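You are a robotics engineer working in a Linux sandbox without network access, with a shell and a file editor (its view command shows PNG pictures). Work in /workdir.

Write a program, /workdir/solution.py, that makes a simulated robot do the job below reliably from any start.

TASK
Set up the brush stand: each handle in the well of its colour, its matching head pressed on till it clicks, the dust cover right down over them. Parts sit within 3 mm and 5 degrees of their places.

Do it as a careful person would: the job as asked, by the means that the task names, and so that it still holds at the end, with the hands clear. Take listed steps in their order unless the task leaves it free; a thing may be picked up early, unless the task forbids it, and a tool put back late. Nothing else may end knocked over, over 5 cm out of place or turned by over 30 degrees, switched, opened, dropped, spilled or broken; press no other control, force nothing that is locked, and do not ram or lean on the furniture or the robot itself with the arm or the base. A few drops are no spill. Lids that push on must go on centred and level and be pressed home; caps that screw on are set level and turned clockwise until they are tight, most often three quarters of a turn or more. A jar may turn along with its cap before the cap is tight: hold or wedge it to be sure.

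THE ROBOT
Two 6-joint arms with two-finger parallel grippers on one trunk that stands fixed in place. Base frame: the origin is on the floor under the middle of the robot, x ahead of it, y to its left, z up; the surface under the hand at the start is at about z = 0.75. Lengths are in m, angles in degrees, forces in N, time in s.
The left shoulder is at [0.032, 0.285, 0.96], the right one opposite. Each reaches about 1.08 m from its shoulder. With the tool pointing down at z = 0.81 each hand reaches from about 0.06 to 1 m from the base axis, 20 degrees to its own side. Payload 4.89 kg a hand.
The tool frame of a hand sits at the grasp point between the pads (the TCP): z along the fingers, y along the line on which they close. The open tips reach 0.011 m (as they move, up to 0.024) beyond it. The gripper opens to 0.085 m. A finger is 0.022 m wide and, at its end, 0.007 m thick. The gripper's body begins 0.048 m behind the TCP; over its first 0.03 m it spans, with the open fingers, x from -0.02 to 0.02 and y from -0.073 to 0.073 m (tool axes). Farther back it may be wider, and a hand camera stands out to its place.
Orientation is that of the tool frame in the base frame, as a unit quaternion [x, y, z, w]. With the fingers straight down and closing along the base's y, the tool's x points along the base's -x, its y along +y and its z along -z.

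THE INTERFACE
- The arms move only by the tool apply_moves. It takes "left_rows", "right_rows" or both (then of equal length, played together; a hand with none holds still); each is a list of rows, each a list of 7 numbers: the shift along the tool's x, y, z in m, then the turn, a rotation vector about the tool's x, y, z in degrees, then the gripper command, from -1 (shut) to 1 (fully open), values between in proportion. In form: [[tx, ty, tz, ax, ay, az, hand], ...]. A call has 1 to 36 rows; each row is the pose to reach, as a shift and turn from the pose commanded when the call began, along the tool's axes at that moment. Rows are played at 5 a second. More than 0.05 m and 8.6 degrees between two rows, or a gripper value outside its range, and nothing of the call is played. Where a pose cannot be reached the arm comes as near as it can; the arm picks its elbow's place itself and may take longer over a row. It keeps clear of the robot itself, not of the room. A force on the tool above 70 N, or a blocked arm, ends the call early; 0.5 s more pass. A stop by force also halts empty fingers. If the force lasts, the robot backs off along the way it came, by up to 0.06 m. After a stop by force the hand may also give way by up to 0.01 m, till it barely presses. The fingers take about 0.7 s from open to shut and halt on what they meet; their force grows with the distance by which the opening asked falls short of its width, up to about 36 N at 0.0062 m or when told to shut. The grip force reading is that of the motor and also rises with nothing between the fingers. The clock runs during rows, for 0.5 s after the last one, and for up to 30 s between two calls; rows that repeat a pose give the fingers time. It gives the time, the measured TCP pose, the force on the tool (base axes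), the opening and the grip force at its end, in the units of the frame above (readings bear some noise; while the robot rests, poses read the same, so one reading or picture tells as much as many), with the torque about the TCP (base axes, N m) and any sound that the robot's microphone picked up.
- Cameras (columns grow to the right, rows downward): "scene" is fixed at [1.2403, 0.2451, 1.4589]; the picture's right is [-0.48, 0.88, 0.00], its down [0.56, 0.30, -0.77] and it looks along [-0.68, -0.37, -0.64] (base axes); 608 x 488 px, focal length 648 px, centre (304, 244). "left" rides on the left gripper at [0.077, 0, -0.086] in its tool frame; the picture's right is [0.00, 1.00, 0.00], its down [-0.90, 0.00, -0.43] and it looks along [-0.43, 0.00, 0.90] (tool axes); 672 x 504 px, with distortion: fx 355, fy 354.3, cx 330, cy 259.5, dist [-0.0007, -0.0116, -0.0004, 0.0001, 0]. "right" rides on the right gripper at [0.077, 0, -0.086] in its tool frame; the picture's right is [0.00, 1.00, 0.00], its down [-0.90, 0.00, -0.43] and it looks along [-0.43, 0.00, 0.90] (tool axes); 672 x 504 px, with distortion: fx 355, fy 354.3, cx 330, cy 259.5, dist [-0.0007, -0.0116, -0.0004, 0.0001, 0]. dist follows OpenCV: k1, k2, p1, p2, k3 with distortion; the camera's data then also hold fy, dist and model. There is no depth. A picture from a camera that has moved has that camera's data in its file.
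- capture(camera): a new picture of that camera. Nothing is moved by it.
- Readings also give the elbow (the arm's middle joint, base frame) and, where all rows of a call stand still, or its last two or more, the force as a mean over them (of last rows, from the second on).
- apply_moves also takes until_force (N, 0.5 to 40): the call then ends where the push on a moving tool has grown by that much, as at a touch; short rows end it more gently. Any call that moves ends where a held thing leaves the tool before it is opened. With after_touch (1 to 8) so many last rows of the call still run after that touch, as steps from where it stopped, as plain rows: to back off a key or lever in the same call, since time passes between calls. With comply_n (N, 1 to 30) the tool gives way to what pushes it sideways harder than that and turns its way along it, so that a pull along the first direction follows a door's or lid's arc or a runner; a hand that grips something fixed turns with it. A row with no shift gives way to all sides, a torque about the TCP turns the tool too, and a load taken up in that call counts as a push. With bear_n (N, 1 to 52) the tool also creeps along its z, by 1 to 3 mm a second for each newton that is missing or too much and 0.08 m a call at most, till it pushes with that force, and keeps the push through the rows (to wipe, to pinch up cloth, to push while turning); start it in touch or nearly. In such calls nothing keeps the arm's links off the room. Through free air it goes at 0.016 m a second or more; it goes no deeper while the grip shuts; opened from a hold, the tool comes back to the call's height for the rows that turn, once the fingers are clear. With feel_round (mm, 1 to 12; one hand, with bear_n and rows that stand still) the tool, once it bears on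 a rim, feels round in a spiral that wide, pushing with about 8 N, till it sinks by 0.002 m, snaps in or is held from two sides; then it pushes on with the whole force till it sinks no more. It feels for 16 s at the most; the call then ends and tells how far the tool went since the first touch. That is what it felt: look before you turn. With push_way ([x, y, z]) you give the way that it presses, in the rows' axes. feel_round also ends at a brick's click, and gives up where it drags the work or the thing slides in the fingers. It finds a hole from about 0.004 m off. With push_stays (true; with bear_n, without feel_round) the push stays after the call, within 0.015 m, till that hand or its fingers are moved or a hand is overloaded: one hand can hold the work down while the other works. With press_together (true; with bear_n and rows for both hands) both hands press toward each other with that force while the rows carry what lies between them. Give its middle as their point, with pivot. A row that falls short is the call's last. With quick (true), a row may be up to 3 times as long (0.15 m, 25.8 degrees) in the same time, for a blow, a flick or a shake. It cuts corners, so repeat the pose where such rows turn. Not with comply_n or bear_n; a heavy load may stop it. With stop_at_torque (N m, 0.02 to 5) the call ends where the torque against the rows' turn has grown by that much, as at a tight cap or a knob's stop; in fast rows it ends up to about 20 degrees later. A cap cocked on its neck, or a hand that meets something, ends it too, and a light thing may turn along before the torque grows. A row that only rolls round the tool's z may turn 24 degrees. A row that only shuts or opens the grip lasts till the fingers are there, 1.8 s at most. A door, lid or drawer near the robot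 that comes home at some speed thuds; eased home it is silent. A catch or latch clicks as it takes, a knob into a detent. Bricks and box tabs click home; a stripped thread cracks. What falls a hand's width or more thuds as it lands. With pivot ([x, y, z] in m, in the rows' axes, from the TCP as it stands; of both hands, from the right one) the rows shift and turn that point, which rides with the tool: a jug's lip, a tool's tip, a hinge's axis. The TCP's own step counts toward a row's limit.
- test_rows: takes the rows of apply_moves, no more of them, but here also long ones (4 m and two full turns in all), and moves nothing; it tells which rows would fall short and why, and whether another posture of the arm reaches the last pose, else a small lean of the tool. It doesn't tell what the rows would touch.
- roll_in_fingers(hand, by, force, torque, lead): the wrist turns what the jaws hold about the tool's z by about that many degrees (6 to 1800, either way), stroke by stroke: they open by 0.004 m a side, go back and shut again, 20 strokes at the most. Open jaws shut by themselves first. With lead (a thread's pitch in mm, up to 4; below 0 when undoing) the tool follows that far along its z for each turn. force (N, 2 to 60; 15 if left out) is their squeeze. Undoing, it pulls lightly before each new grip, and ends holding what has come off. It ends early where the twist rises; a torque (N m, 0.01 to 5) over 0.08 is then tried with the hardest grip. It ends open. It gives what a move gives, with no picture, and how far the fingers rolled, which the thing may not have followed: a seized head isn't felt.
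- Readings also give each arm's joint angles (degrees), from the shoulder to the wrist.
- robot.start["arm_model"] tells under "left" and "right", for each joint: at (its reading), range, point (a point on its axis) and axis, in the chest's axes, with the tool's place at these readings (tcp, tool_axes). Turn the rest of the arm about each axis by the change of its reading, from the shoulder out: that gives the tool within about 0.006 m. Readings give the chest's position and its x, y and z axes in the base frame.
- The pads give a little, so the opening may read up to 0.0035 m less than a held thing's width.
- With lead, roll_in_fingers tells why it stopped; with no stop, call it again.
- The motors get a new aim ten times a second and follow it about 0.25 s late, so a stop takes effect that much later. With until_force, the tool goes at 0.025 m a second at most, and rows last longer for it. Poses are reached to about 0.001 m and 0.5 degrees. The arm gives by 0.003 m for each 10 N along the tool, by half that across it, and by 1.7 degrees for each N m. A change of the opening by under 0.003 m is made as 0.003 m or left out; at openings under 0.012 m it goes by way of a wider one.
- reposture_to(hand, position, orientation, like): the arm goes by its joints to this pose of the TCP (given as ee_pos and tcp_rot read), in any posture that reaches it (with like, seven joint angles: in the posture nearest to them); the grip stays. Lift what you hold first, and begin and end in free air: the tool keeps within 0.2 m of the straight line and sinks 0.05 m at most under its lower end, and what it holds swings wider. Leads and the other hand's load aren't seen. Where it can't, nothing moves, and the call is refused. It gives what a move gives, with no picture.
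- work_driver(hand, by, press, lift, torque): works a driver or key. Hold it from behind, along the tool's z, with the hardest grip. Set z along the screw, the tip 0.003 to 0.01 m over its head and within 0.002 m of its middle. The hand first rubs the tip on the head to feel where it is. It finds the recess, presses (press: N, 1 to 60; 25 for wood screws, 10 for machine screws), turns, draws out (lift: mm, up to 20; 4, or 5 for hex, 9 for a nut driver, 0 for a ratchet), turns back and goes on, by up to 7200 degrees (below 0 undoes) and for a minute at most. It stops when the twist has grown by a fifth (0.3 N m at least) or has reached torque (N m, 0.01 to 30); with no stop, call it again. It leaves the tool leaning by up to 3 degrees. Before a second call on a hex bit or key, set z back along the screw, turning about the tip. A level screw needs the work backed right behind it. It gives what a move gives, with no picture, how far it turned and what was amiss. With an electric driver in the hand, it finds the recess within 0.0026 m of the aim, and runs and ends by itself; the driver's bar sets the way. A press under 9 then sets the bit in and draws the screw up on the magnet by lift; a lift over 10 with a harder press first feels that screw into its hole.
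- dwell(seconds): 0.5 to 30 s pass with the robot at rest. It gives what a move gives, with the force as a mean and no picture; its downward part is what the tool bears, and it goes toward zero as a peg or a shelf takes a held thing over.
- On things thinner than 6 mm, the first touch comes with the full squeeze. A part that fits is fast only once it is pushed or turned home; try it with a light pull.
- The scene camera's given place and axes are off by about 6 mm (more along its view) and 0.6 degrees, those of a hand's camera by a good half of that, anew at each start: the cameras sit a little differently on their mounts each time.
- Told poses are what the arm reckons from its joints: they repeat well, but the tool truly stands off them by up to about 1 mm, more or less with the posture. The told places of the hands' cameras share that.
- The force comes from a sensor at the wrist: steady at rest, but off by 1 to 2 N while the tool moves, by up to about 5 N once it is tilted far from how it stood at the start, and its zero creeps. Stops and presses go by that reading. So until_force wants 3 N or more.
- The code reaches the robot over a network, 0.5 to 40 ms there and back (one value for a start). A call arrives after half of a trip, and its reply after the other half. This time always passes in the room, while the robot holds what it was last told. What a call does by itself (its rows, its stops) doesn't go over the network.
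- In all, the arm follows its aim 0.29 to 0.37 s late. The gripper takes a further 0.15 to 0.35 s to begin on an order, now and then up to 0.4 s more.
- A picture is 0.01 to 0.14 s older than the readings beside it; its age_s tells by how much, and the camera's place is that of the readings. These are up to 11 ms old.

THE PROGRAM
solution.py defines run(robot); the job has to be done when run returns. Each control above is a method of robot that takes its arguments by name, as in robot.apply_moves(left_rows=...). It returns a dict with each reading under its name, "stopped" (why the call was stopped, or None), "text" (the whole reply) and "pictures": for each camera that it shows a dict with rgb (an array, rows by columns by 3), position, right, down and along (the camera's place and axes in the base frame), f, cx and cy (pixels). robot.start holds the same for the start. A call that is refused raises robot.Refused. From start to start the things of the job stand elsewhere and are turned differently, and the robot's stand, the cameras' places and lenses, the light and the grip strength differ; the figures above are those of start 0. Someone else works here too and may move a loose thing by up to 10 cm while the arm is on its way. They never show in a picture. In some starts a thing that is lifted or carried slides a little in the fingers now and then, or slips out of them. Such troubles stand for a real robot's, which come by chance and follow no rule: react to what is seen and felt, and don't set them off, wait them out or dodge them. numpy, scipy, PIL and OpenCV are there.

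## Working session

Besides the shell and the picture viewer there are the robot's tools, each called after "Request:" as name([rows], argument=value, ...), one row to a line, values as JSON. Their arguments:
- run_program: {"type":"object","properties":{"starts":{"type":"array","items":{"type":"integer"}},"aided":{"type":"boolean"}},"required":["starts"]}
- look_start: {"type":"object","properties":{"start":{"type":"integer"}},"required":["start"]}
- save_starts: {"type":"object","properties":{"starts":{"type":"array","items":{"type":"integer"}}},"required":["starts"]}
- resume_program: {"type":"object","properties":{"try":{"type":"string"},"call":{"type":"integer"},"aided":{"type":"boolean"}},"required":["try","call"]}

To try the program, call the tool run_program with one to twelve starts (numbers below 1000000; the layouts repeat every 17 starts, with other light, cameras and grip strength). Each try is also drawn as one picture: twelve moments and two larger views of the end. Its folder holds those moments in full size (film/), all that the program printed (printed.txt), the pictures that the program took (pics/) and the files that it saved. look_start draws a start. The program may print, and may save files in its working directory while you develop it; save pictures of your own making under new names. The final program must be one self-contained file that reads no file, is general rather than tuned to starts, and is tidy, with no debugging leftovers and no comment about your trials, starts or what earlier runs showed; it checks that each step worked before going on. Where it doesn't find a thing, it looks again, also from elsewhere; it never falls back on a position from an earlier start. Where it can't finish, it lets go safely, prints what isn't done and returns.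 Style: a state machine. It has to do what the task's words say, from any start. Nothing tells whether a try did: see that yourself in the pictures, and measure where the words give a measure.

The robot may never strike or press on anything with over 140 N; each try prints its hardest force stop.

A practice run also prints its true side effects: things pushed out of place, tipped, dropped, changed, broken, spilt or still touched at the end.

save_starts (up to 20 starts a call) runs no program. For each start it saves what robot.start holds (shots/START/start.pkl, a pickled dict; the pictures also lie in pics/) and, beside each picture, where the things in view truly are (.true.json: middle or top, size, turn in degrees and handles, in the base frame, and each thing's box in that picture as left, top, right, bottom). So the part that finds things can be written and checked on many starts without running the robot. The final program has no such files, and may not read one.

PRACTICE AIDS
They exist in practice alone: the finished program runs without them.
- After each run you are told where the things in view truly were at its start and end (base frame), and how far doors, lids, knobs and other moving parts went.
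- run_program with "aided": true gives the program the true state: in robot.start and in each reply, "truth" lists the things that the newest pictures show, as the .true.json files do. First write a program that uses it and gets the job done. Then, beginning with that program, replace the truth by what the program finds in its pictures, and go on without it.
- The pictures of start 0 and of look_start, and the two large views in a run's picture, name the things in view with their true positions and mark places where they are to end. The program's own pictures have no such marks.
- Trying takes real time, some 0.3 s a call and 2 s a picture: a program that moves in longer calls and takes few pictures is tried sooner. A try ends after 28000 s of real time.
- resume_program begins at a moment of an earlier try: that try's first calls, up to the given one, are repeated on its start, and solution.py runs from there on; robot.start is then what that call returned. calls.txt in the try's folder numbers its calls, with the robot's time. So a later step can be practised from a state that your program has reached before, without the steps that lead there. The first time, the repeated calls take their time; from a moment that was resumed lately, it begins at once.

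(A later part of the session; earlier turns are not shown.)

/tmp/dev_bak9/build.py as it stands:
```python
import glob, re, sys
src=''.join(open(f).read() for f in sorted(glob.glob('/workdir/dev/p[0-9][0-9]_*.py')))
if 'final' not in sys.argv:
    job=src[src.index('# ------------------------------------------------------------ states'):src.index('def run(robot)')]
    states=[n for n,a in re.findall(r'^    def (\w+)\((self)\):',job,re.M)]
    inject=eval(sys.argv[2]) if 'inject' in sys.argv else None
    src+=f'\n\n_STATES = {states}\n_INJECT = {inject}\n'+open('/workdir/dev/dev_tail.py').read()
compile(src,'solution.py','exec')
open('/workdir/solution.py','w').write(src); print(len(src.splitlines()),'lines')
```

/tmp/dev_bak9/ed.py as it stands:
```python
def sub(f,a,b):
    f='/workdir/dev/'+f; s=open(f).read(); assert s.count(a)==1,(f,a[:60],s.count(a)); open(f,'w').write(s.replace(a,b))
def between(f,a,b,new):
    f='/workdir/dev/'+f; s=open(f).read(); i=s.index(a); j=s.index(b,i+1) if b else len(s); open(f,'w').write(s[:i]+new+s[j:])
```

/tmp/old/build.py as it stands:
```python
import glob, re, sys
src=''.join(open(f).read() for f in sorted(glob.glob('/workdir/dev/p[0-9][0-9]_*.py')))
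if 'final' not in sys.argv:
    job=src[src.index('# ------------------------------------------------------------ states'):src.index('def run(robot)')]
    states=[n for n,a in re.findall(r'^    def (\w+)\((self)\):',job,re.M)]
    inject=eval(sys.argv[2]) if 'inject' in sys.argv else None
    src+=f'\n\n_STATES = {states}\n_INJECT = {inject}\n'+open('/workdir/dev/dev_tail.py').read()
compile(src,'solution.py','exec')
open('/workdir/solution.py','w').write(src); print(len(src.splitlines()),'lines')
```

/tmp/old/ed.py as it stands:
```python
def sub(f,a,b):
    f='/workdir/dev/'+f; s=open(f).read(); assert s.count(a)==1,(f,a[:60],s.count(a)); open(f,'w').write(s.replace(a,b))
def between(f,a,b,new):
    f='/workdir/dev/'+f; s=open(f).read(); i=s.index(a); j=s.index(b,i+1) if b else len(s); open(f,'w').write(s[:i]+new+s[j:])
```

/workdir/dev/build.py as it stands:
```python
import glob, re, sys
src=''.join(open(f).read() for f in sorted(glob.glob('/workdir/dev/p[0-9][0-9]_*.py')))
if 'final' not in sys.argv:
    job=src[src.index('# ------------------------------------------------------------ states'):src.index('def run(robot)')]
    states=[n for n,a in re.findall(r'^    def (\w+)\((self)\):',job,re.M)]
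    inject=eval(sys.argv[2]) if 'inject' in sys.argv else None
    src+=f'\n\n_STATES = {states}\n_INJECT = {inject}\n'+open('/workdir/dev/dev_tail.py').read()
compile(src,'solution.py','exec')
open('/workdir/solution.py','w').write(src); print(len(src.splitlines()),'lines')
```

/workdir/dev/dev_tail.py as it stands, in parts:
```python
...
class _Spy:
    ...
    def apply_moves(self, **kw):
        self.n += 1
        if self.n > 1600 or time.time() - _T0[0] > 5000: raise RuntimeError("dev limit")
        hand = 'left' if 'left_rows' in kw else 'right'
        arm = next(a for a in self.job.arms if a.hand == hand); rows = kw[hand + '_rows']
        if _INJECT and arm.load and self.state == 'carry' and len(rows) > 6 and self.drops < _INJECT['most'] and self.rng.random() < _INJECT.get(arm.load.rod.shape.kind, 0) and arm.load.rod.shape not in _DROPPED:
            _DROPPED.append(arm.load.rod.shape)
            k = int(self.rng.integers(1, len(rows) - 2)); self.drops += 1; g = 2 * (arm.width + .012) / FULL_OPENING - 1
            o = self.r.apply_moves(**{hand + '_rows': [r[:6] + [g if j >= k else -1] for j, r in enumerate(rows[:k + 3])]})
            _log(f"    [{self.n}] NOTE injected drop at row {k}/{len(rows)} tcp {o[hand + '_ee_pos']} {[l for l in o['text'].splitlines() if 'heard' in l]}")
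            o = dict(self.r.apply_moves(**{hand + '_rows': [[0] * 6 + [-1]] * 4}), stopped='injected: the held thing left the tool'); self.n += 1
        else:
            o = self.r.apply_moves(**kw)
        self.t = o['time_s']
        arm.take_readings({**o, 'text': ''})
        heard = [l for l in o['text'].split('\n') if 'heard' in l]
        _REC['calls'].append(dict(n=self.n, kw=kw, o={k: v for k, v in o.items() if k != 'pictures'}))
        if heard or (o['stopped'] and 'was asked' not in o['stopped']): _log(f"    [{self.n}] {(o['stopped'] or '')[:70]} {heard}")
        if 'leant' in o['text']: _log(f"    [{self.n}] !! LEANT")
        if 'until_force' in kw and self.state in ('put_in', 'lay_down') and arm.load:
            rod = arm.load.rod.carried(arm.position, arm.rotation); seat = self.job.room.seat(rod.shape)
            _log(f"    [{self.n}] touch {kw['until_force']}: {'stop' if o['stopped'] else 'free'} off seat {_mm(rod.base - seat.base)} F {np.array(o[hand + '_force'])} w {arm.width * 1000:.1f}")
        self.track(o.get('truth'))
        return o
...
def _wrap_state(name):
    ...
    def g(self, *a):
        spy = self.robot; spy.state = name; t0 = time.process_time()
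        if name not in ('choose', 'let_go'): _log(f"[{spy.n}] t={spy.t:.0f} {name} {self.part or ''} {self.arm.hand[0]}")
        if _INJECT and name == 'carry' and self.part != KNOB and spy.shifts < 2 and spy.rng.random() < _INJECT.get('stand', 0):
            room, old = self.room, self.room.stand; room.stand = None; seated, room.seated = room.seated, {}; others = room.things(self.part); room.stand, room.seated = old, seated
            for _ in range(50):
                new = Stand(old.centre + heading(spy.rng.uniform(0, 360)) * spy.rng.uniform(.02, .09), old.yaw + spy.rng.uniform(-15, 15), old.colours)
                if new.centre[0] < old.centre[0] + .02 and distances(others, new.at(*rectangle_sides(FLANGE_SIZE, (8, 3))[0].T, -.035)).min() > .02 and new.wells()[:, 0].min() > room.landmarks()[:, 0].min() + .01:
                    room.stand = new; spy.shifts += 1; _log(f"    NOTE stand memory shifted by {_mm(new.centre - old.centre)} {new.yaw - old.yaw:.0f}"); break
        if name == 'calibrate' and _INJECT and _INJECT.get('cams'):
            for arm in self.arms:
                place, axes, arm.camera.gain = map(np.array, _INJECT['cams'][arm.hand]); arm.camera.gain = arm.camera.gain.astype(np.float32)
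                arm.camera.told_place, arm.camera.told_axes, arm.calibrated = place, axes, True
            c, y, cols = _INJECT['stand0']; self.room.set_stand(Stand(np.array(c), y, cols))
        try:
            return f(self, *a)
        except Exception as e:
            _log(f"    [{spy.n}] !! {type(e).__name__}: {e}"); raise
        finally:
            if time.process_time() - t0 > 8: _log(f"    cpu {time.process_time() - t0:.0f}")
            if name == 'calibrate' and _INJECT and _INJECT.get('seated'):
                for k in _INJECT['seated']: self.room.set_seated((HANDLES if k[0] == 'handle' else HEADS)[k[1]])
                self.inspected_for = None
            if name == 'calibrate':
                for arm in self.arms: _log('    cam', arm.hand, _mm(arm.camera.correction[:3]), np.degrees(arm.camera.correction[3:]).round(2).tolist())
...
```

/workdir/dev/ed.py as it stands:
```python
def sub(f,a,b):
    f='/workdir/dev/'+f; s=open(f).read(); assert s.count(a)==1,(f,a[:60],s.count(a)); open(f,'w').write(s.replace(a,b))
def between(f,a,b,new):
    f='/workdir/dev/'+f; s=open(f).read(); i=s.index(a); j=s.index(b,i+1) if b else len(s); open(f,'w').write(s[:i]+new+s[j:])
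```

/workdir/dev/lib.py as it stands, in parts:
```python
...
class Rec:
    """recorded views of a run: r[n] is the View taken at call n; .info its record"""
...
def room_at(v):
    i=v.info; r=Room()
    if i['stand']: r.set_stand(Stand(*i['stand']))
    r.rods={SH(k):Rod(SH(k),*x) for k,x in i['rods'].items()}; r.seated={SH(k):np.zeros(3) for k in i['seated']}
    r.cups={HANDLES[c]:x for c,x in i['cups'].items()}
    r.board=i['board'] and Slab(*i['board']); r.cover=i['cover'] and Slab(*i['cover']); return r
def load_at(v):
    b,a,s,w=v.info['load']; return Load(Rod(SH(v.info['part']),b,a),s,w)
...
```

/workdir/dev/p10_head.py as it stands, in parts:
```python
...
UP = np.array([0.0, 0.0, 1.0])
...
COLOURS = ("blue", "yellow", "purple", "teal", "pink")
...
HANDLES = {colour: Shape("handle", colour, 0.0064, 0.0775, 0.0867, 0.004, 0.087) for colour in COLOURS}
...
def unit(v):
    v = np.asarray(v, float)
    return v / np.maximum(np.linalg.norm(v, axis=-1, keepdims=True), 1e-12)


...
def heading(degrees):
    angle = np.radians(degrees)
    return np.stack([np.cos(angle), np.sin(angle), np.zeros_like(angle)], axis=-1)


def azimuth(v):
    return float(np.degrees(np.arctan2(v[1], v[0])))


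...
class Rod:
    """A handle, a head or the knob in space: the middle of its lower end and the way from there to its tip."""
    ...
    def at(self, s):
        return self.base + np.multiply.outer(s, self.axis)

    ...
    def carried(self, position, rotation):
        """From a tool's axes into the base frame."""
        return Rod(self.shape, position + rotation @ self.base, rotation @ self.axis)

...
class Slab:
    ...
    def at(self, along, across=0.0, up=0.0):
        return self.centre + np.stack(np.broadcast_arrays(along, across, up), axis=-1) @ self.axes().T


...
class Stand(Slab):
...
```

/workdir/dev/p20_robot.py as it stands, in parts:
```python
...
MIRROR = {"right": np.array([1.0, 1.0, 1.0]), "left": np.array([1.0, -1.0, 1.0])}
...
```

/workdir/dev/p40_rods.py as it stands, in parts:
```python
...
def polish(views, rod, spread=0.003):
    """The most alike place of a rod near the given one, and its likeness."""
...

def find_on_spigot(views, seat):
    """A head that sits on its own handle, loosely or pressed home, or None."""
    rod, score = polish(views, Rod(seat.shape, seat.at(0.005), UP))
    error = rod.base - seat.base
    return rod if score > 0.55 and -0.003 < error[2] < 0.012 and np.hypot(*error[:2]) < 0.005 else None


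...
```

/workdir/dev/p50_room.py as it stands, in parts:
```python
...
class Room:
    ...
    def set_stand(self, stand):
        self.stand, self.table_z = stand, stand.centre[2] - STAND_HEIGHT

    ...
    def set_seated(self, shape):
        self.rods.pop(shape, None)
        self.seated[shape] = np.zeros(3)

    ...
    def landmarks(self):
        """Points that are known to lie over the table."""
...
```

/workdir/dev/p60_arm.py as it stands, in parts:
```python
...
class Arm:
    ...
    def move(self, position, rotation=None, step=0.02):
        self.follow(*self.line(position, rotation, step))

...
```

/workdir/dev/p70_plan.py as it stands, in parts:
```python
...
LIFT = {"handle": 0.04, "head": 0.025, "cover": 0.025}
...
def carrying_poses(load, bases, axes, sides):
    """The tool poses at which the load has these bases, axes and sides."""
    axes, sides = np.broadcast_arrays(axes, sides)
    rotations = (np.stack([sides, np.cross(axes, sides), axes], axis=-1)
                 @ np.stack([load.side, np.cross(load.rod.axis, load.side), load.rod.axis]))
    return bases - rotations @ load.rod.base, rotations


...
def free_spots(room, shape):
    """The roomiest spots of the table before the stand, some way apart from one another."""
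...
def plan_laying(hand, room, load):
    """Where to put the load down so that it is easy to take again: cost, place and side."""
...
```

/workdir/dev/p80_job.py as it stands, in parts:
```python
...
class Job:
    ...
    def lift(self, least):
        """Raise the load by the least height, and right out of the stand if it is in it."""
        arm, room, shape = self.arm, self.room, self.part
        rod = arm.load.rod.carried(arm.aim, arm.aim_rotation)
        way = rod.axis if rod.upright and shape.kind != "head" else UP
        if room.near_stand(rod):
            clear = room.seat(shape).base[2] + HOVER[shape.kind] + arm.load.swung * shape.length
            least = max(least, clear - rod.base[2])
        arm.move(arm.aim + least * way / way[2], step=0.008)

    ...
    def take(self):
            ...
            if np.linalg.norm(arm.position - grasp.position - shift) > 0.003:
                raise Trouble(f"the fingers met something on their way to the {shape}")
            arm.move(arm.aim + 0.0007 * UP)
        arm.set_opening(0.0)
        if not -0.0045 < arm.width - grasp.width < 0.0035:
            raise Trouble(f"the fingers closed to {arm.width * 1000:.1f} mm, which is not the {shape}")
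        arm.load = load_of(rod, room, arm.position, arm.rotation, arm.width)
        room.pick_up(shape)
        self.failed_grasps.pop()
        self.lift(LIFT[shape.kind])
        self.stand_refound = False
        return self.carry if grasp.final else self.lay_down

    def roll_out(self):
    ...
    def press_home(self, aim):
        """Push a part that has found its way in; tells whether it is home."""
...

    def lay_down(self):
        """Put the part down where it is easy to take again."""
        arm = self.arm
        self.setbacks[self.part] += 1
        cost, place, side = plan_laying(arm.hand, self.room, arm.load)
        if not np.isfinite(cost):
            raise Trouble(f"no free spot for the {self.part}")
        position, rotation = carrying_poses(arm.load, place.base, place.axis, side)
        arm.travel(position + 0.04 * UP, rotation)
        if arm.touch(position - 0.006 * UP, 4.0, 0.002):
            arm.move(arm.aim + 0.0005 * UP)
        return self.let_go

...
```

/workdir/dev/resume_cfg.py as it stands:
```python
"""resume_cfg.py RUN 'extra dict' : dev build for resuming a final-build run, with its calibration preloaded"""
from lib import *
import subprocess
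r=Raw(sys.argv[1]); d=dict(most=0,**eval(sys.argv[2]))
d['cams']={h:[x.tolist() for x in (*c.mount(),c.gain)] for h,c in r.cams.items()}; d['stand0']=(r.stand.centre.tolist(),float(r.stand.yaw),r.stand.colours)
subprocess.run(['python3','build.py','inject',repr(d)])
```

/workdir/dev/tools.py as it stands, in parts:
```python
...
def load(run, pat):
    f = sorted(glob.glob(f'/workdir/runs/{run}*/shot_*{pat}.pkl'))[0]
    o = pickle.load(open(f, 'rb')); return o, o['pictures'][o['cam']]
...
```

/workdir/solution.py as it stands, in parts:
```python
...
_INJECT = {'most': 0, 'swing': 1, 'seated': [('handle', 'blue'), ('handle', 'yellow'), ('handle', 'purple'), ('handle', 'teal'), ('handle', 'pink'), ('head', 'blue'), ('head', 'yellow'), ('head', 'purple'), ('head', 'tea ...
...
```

```bash
cd /workdir/dev; python3 - <<'E'
from ed import sub
sub('p80_job.py','''        self.failed_grasps.pop()
        self.lift(LIFT[shape.kind])
''','''        self.failed_grasps.pop()
        if shape.kind == "head" and sits_on(rod, room.seat(shape)):
            return self.press_on
        self.lift(LIFT[shape.kind])
''')
sub('p80_job.py','''    def lay_down(self):
''','''    def press_on(self):
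        """Set straight and press home a head that sits loosely or askew on its handle; then have it inspected."""
        arm, seat = self.arm, self.room.seat(self.part)
        height = arm.load.rod.carried(arm.aim, arm.aim_rotation).base[2] - seat.base[2]
        side = heading(azimuth(arm.aim_rotation @ arm.load.side))
        position, rotation = carrying_poses(arm.load, seat.base, UP, side)
        arm.move(position + height * UP, rotation, step=0.002)
        arm.snaps = 0
        self.press_home(position)
        self.room.set_seated(self.part)
        self.inspected_for = None
        return self.let_go

    def lay_down(self):
''')
sub('p80_job.py','way = rod.axis if rod.upright and shape.kind != "head" else UP','way = rod.axis if rod.upright else UP')
sub('p40_rods.py','''def find_on_spigot(views, seat):
    """A head that sits on its own handle, loosely or pressed home, or None."""
    rod, score = polish(views, Rod(seat.shape, seat.at(0.005), UP))
    error = rod.base - seat.base
    return rod if score > 0.55 and -0.003 < error[2] < 0.012 and np.hypot(*error[:2]) < 0.005 else None
''','''def sits_on(head, seat):
    """Whether a head sits on its own handle, be it loosely or askew."""
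    error = head.base - seat.base
    return head.axis[2] > 0.7 and -0.003 < error[2] < 0.012 and np.hypot(*error[:2]) < 0.006


def find_on_spigot(views, seat):
    """A head on its own handle, or None."""
    guesses = [Rod(seat.shape, seat.at(0.004), axis) for axis in [UP, *unit(UP + 0.3 * heading(np.arange(4) * 90.0))]]
    found = [polish(views, guess) for guess in guesses]
    found = [(rod, score) for rod, score in found if score > 0.55 and sits_on(rod, seat)]
    return max(found, key=lambda pair: pair[1], default=[None])[0]
''')
sub('dev_tail.py','if self.n > 1600 or','if self.n > (_INJECT or {}).get("limit", 1600) or')
E
python3 resume_cfg.py 028_start4003 "dict(limit=75,swing=1,seated=[('handle',c) for c in COLOURS]+[('head',c) for c in ('blue','yellow','purple','teal')])"
```

```text
2484 lines
```

Request:
resume_program(try="028_start4003", call=244, aided=true)

```text
start 4003: the program ran to its end; ended at 599 s after 54 calls; force stops 0; side effects: bs pink head is still touched; picture: runs/031_start4003/film.png
truly, at the start (base frame, m): brush stand middle [0.76, -0.023, 0.771], turned -85.0 degrees; brush handle middle [0.671, 0.202, 0.801], turned 98.0 degrees; brush handle middle [0.653, 0.327, 0.801], turned 98.0 degrees; brush handle middle [0.677, 0.161, 0.801], turned 98.0 degrees; brush handle middle [0.665, 0.244, 0.801], turned 98.0 degrees; brush handle middle [0.659, 0.285, 0.801], turned 98.0 degrees; dust cover middle [0.754, 0.257, 0.843], turned 98.0 degrees; powder brush head middle [0.666, -0.242, 0.788], turned 91.0 degrees; blusher brush head middle [0.713, -0.368, 0.767], turned 11.0 degrees; contour brush head middle [0.667, -0.284, 0.782], turned 91.0 degrees; blending brush head middle [0.665, -0.2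, 0.781], turned 91.0 degrees; shader brush head middle [0.668, -0.326, 0.778], turned 91.0 degrees; brush head board middle [0.667, -0.284, 0.758], turned -89.0 degrees; handle board middle [0.715, 0.251, 0.765], turned -82.0 degrees; brush pot middle [0.915, -0.175, 0.798], turned -90.0 degrees
truly, at the end (base frame, m): brush stand middle [0.761, -0.022, 0.771], turned -85.0 degrees; brush handle middle [0.754, 0.053, 0.805], turned 84.0 degrees; brush handle middle [0.757, 0.014, 0.806], turned 107.0 degrees; brush handle middle [0.76, -0.022, 0.805], turned 88.0 degrees; brush handle middle [0.764, -0.06, 0.805], turned 94.0 degrees; brush handle middle [0.768, -0.098, 0.805], turned 90.0 degrees; dust cover middle [0.754, 0.257, 0.843], turned 98.0 degrees; powder brush head middle [0.756, 0.052, 1.046], turned -115.0 degrees; blusher brush head middle [0.754, 0.005, 0.869], turned -170.0 degrees; contour brush head middle [0.761, -0.022, 0.865], turned 54.0 degrees; blending brush head middle [0.764, -0.06, 0.863], turned 159.0 degrees; shader brush head middle [0.768, -0.098, 0.86], turned 99.0 degrees; handle board middle [0.715, 0.251, 0.765], turned -82.0 degrees; swatch tile middle [0.945, 0.02, 0.757], turned -86.0 degrees; vanity tray middle [0.945, 0.02, 0.761], turned -90.0 degrees; brush pot middle [0.915, -0.175, 0.798], turned -90.0 degrees
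truly, parts that move: pencil drawer slides from 0 (shut) to 190 (open) mm: 68 at the start, 68 to 68 on the way, 68 at the end; top desk drawer slides from 0 (shut) to 343 (open) mm: 0 at the start, 0 to 0 on the way, 0 at the end
Could not clear the hands: no free spot for the pink head
Not in place: teal head, pink head, dust cover
```

```bash
cd /workdir; cut -c1-190 runs/031_start4003/log.txt | sed -n 14,70p
```

```text
[27] t=554 inspect  l
[33] t=562 locate pink head l
    saw pink head err [ 1.  -0.5  2.3] tilt 84/79 az -78
[39] t=572 take pink head l
    saw pink head err [-0.5  0.4  1.7] tilt 82/79 az -81
    [44] TRUE in hand: tool [-2.2 -0.   0.8] world [ 0.3 -1.6 -1.7] tilt 80 (thought 82)
[45] t=582 carry pink head l
    [46] TRUE in hand: tool [-2.5 -0.2  0.8] world [ 2.  -0.2  1.6] tilt 1 (thought 0)
    [47] !! Trouble: pretended swing
[47] t=589 recover pink head l
[48] t=592 lay_down pink head l
    [48] !! Trouble: no free spot for the pink head
[48] t=592 recover pink head l
[49] t=594 lay_down pink head l
    [49] !! Trouble: no free spot for the pink head
[49] t=594 recover pink head l
[50] t=596 lay_down pink head l
    [50] !! Trouble: no free spot for the pink head
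[50] t=596 recover pink head l
[51] t=597 lay_down pink head l
    [51] !! Trouble: no free spot for the pink head
[51] t=597 recover pink head l
[52] t=599 lay_down pink head l
    [52] !! Trouble: no free spot for the pink head
[52] t=599 give_up pink head l
[52] t=599 lay_down pink head l
    [52] !! Trouble: no free spot for the pink head
end calls 52 pics 22 t=599 real 132 cpu 8
```

```bash
cd /workdir/dev; cat > t_lay.py <<'E'
from lib import *
r=Rec('031_start4003'); v=r[47]; room=room_at(v); load=load_at(v)
print(room.landmarks().min(axis=0), room.landmarks().max(axis=0), room.board, room.cups.keys(), room.cover)
print(free_spots(room,load.rod.shape)*1000); print(load)
for h in MIRROR: print(h, plan_laying(h,room,load)[0])
E
python3 t_lay.py
```

```text
[ 0.71 -0.12  0.79] [0.8  0.35 0.93] None dict_keys([]) Slab(centre=array([0.75, 0.26, 0.93]), yaw=np.float64(97.9747949832365), up=array([0., 0., 1.]))
[[761.66 115.68 757.29]
 [741.66 115.68 757.29]
 [741.66 -64.32 757.29]
 [761.66 135.68 757.29]
 [761.66 195.68 757.29]
 [761.66  -4.32 757.29]]
Load(rod=Rod(shape=Shape(kind='head', colour='pink', radius=0.007, body_end=0.018, gold_end=0.0285, gold_radius=0.0082, length=0.06, tuft_radius=0.0155), base=array([0.01, 0.  , 0.03]), axis=array([-0.83, -0.  , -0.56])), side=array([0., 1., 0.]), width=0.014, swung=False)
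right inf
left inf
```

```bash
cd /workdir/dev; python3 - <<'E'
from ed import sub
sub('dev_tail.py','''self.room.set_stand(Stand(np.array(c), y, cols))
''','''self.room.set_stand(Stand(np.array(c), y, cols))
            self.room.cups = {HANDLES[c]: np.array([*p, .758]) for c, p in zip(COLOURS, _INJECT.get('cups', []))}
''')
E
python3 resume_cfg.py 028_start4003 "dict(limit=130,swing=1,cups=[(.671,.202),(.653,.327),(.677,.161),(.665,.244),(.659,.285)],seated=[('handle',c) for c in COLOURS]+[('head',c) for c in ('blue','yellow','purple','teal')])"
```

```text
2485 lines
```

Request:
resume_program(try="028_start4003", call=244, aided=true)

```text
start 4003: the program ran to its end; ended at 762 s after 132 calls; force stops 0; side effects: bs pink head is still touched; picture: runs/032_start4003/film.png
truly, at the start (base frame, m): brush stand middle [0.76, -0.023, 0.771], turned -85.0 degrees; brush handle middle [0.671, 0.202, 0.801], turned 98.0 degrees; brush handle middle [0.653, 0.327, 0.801], turned 98.0 degrees; brush handle middle [0.677, 0.161, 0.801], turned 98.0 degrees; brush handle middle [0.665, 0.244, 0.801], turned 98.0 degrees; brush handle middle [0.659, 0.285, 0.801], turned 98.0 degrees; dust cover middle [0.754, 0.257, 0.843], turned 98.0 degrees; powder brush head middle [0.666, -0.242, 0.788], turned 91.0 degrees; blusher brush head middle [0.713, -0.368, 0.767], turned 11.0 degrees; contour brush head middle [0.667, -0.284, 0.782], turned 91.0 degrees; blending brush head middle [0.665, -0.2, 0.781], turned 91.0 degrees; shader brush head middle [0.668, -0.326, 0.778], turned 91.0 degrees; brush head board middle [0.667, -0.284, 0.758], turned -89.0 degrees; handle board middle [0.715, 0.251, 0.765], turned -82.0 degrees; brush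 pot middle [0.915, -0.175, 0.798], turned -90.0 degrees
truly, at the end (base frame, m): brush stand middle [0.761, -0.022, 0.771], turned -85.0 degrees; brush handle middle [0.755, 0.054, 0.805], turned 85.0 degrees; brush handle middle [0.757, 0.016, 0.805], turned 106.0 degrees; brush handle middle [0.76, -0.022, 0.805], turned 88.0 degrees; brush handle middle [0.764, -0.06, 0.805], turned 94.0 degrees; brush handle middle [0.768, -0.098, 0.805], turned 90.0 degrees; dust cover middle [0.754, 0.257, 0.843], turned 98.0 degrees; powder brush head middle [0.755, 0.054, 0.87], turned -141.0 degrees; blusher brush head middle [0.758, 0.016, 0.868], turned -170.0 degrees; contour brush head middle [0.761, -0.022, 0.865], turned 54.0 degrees; blending brush head middle [0.764, -0.06, 0.863], turned 159.0 degrees; shader brush head middle [0.768, -0.098, 0.86], turned 99.0 degrees; handle board middle [0.715, 0.251, 0.765], turned -82.0 degrees; swatch tile middle [0.945, 0.02, 0.757], turned -86.0 degrees; vanity tray middle [0.945, 0.02, 0.761], turned -90.0 degrees; brush pot middle [0.915, -0.175, 0.798], turned -90.0 degrees
truly, parts that move: pencil drawer slides from 0 (shut) to 190 (open) mm: 68 at the start, 68 to 68 on the way, 68 at the end; top desk drawer slides from 0 (shut) to 343 (open) mm: 0 at the start, 0 to 0 on the way, 0 at the end
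CRASH et_opening
    self.play(np.tile(self.aim, (5, 1)), np.tile(self.aim_rotation, (5, 1, 1)))
    ~~~~~~~~~^^^^^^^^^^^^^^^^^^^^^^^^^^^^^^^^^^^^^^^^^^^^^^^^^^^^^^^^^^^^^^^^^^
  File "solution.py", line 1311, in play
    reply = self.robot.apply_moves(**{f"{self.hand}_rows": rows.tolist()}, **options)
  File "solution.py", line 2333, in apply_moves
    if self.n > (_INJECT or {}).get("limit", 1600) or time.time() - _T0[0] > 5000: raise RuntimeError("dev limit")
                                                                                   ^^^^^^^^^^^^^^^^^^^^^^^^^^^^^^^
RuntimeError: dev limit
```

```bash
cd /workdir; cut -c1-170 runs/032_start4003/log.txt | sed -n 14,90p
```

```text
[21] t=545 survey  l
[27] t=554 inspect  l
[33] t=562 locate pink head l
    saw pink head err [-3.8  2.6 12.4] tilt 52/79 az -92
[39] t=571 take pink head l
    saw pink head err [-0.  -0.5  1.8] tilt 82/79 az -81
    [42] TRUE MOVED powder brush head: by [-3.  0.  0.] to [0.656, -0.011, 0.762] yaw -176.0->-175.0 tilt 79->80 tcp [0.655, 0.012, 0.782]
    [43] TRUE MOVED powder brush head: by [-2. -1.  0.] to [0.654, -0.012, 0.762] yaw -175.0->-180.0 tilt 80->80 tcp [0.655, 0.012, 0.782]
    [44] TRUE in hand: tool [ 0.1 -0.5  1.9] world [-0.5 -0.1 -1.9] tilt 80 (thought 82)
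[45] t=581 carry pink head l
[45] t=581 lay_down pink head l
    [47] stopped in row 10 (left hand): the held thing left the tool; the comma []
    [47] TRUE in hand: tool [27.8 13.9 36.6] world [-14.1 -21.5 -40.6] tilt 80 (thought 79)
    [47] !! Trouble: the pink head slipped out of the fingers
[47] t=590 recover pink head l
    [48] TRUE MOVED powder brush head: by [-4.  0.  0.] to [0.648, -0.105, 0.762] yaw -8.0->-9.0 tilt 80->79 tcp [0.666, -0.109, 0.819]
[48] t=592 survey pink head l
    saw pink head err [0.6 0.1 1.4] tilt 80/79 az 84
[55] t=604 inspect pink head r
[61] t=613 locate teal head r
    saw teal head err [ 0.  -1.  -1.7] tilt 20/20
[65] t=620 take teal head r
    saw teal head err [ 0.  -0.8 -1.8] tilt 20/20
    [70] TRUE in hand: tool [-0.6 -0.1 -0.6] world [-0.1 -0.4  0.7] tilt 20 (thought 20)
[70] t=627 press_on teal head r
    [72] TRUE in hand: tool [-3.5  0.3 -1.6] world [ 1.2 -0.2  3.7] tilt 0 (thought 1)
    [73] TRUE in hand: tool [-6.2 -0.4 -2.5] world [ 1.9 -1.3  6.3] tilt 1 (thought 2)
    [73] TRUE MOVED handle#blue: by [ 1.  2. -1.] to [0.758, 0.016, 0.805] yaw 107.0->106.0 tilt 2->0 tcp [0.741, 0.022, 0.859]
[76] t=644 inspect teal head r
[82] t=652 locate pink head r
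    saw pink head err [-0.3  0.2  1. ] tilt 79/79 az 86
[88] t=662 take pink head r
    saw pink head err [ 0.5 -0.   2.6] tilt 75/79 az 86
    [94] TRUE in hand: tool [-0.6 -0.   1.5] world [ 0.   0.1 -1.6] tilt 79 (thought 75)
[95] t=675 carry pink head r
    [96] TRUE in hand: tool [-2.2 -0.1  2.7] world [ 3.4 -0.6  0.2] tilt 3 (thought 0)
    [97] !! Trouble: pretended swing
[97] t=682 recover pink head r
[98] t=685 lay_down pink head r
    [101] touch 4.0: stop off seat [ -86.9 -108.8  -80.7] F [-0.3 -1.5 -0.3] w 14.4
    [101] TRUE in hand: tool [-0.5  0.4  1.9] world [-0.4 -0.4 -1.9] tilt 81 (thought 79)
    [103] TRUE MOVED powder brush head: by [-3. -2. -2.] to [0.663, -0.029, 0.762] yaw -5.0->-6.0 tilt 81->81 tcp [0.666, -0.04, 0.781]
[104] t=705 inspect pink head r
    stand change [-0.6  1.   0. ] -0.18 err [-2.9  0.2  0.3] -0.3
[110] t=714 locate pink head r
    saw pink head err [-0.4 -0.6  1.4] tilt 80/81 az 93
[116] t=725 take pink head r
    saw pink head err [ 0.2 -0.5  1.4] tilt 81/81 az 94
    [122] TRUE in hand: tool [-0.9 -0.3  1.2] world [ 0.2  0.4 -1.4] tilt 81 (thought 81)
[123] t=738 carry pink head r
[126] t=747 put_in pink head r
    [128] touch 6.0: free off seat [-0.   0.4 13. ] F [-0.2 -0.1  1.6] w 14.0
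    [129] touch 6.0: stop off seat [-0.2  0.3  5.4] F [ 0.1 -0.2  3. ] w 14.0
    [130] stopped in row 24 (right hand): the force on the tool changed by as mu ['heard: snap']
    [130] touch 22.0: stop off seat [ 0.7  0.7 -2.8] F [ 0.1 -0.7  3.7] w 14.0
    [130] TRUE in hand: tool [-3.5  0.3 -0.1] world [1.7 0.  3. ] tilt 1 (thought 1)
    [131] !! RuntimeError: dev limit
Traceback (most recent call last):
  File "solution.py", line 2478, in run
    job.run()
    ~~~~~~~^^
  File "solution.py", line 1798, in run
    state = state()
  File "solution.py", line 2382, in g
    return f(self, *a)
  File "solution.py", line 2227, in let_go
    arm.set_opening(width + 2 * FINGER_GAP + 0.001)
    ~~~~~~~~~~~~~~~^^^^^^^^^^^^^^^^^^^^^^^^^^^^^^^^
  File "solution.py", line 1375, in set_opening
    self.play(np.tile(self.aim, (5, 1)), np.tile(self.aim_rotation, (5, 1, 1)))
    ~~~~~~~~~^^^^^^^^^^^^^^^^^^^^^^^^^^^^^^^^^^^^^^^^^^^^^^^^^^^^^^^^^^^^^^^^^^
  File "solution.py", line 1311, in play
    reply = self.robot.apply_moves(**{f"{self.hand}_rows": rows.tolist()}, **options)
  File "solution.py", line 2333, in apply_moves
    if self.n > (_INJECT or {}).get("limit", 1600) or time.time() - _T0[0] > 5000: raise RuntimeError("dev limit")
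                                                                                   ^^^^^^^^^^^^^^^^^^^^^^^^^^^^^^^
RuntimeError: dev limit
```

```bash
cd /workdir/dev; python3 build.py; cat brief.py
```

```text
2485 lines
import sys,glob,re
def nums(s): return [float(x) for x in re.findall(r'-?\d+\.?\d*',s)]
for d in sorted(glob.glob(f'/workdir/runs/{sys.argv[1]}*/')):
    try: L=open(d+'log.txt').read().splitlines()
    except OSError: print(d,'no log'); continue
    print('==',d.split('/')[-2],L[-1]); ctx=None; out=[]; touches=0
    for l in L[:-1]:
        if l.startswith('['): ctx=l; touches=0; continue
        keep='!!' in l or 'NOT' in l or 'cpu' in l or not l.startswith('    ') or 'thud' in l or 'NOTE' in l
        if 'TRUE MOVED' in l: keep=max(map(abs,nums(l.split('by')[1].split(']')[0])))>3.5
        if 'TRUE in hand' in l: keep=max(map(abs,nums(l.split('tool')[1].split(']')[0])))>2 and 'put_in' not in ctx
        if ' saw ' in l and 'err' in l: keep=max(map(abs,nums(l.split('err')[1].split(']')[0])))>(2.5 if 'survey' not in ctx and 'overview' not in ctx else 12)
        if 'stand change' in l and 'calibrate' not in ctx: keep=max(map(abs,nums(l.split('change')[1].split(']')[0])))>1.5
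        if 'touch' in l and ('stop' in l or 'lay_down' in ctx):
            touches+='touch 2' not in l and 'touch 3' not in l and 'touch 10' not in l; keep=touches>1 and 'touch 2' not in l or 'lay_down' in ctx
        if keep:
            if ctx and (not out or ctx not in out): out.append(ctx)
            out.append(l[2:170])
    n=int(sys.argv[2]) if len(sys.argv)>2 else 14
    print('\n'.join(out[:n]+([f'... {len(out)-n} more'] if len(out)>n else [])))
```

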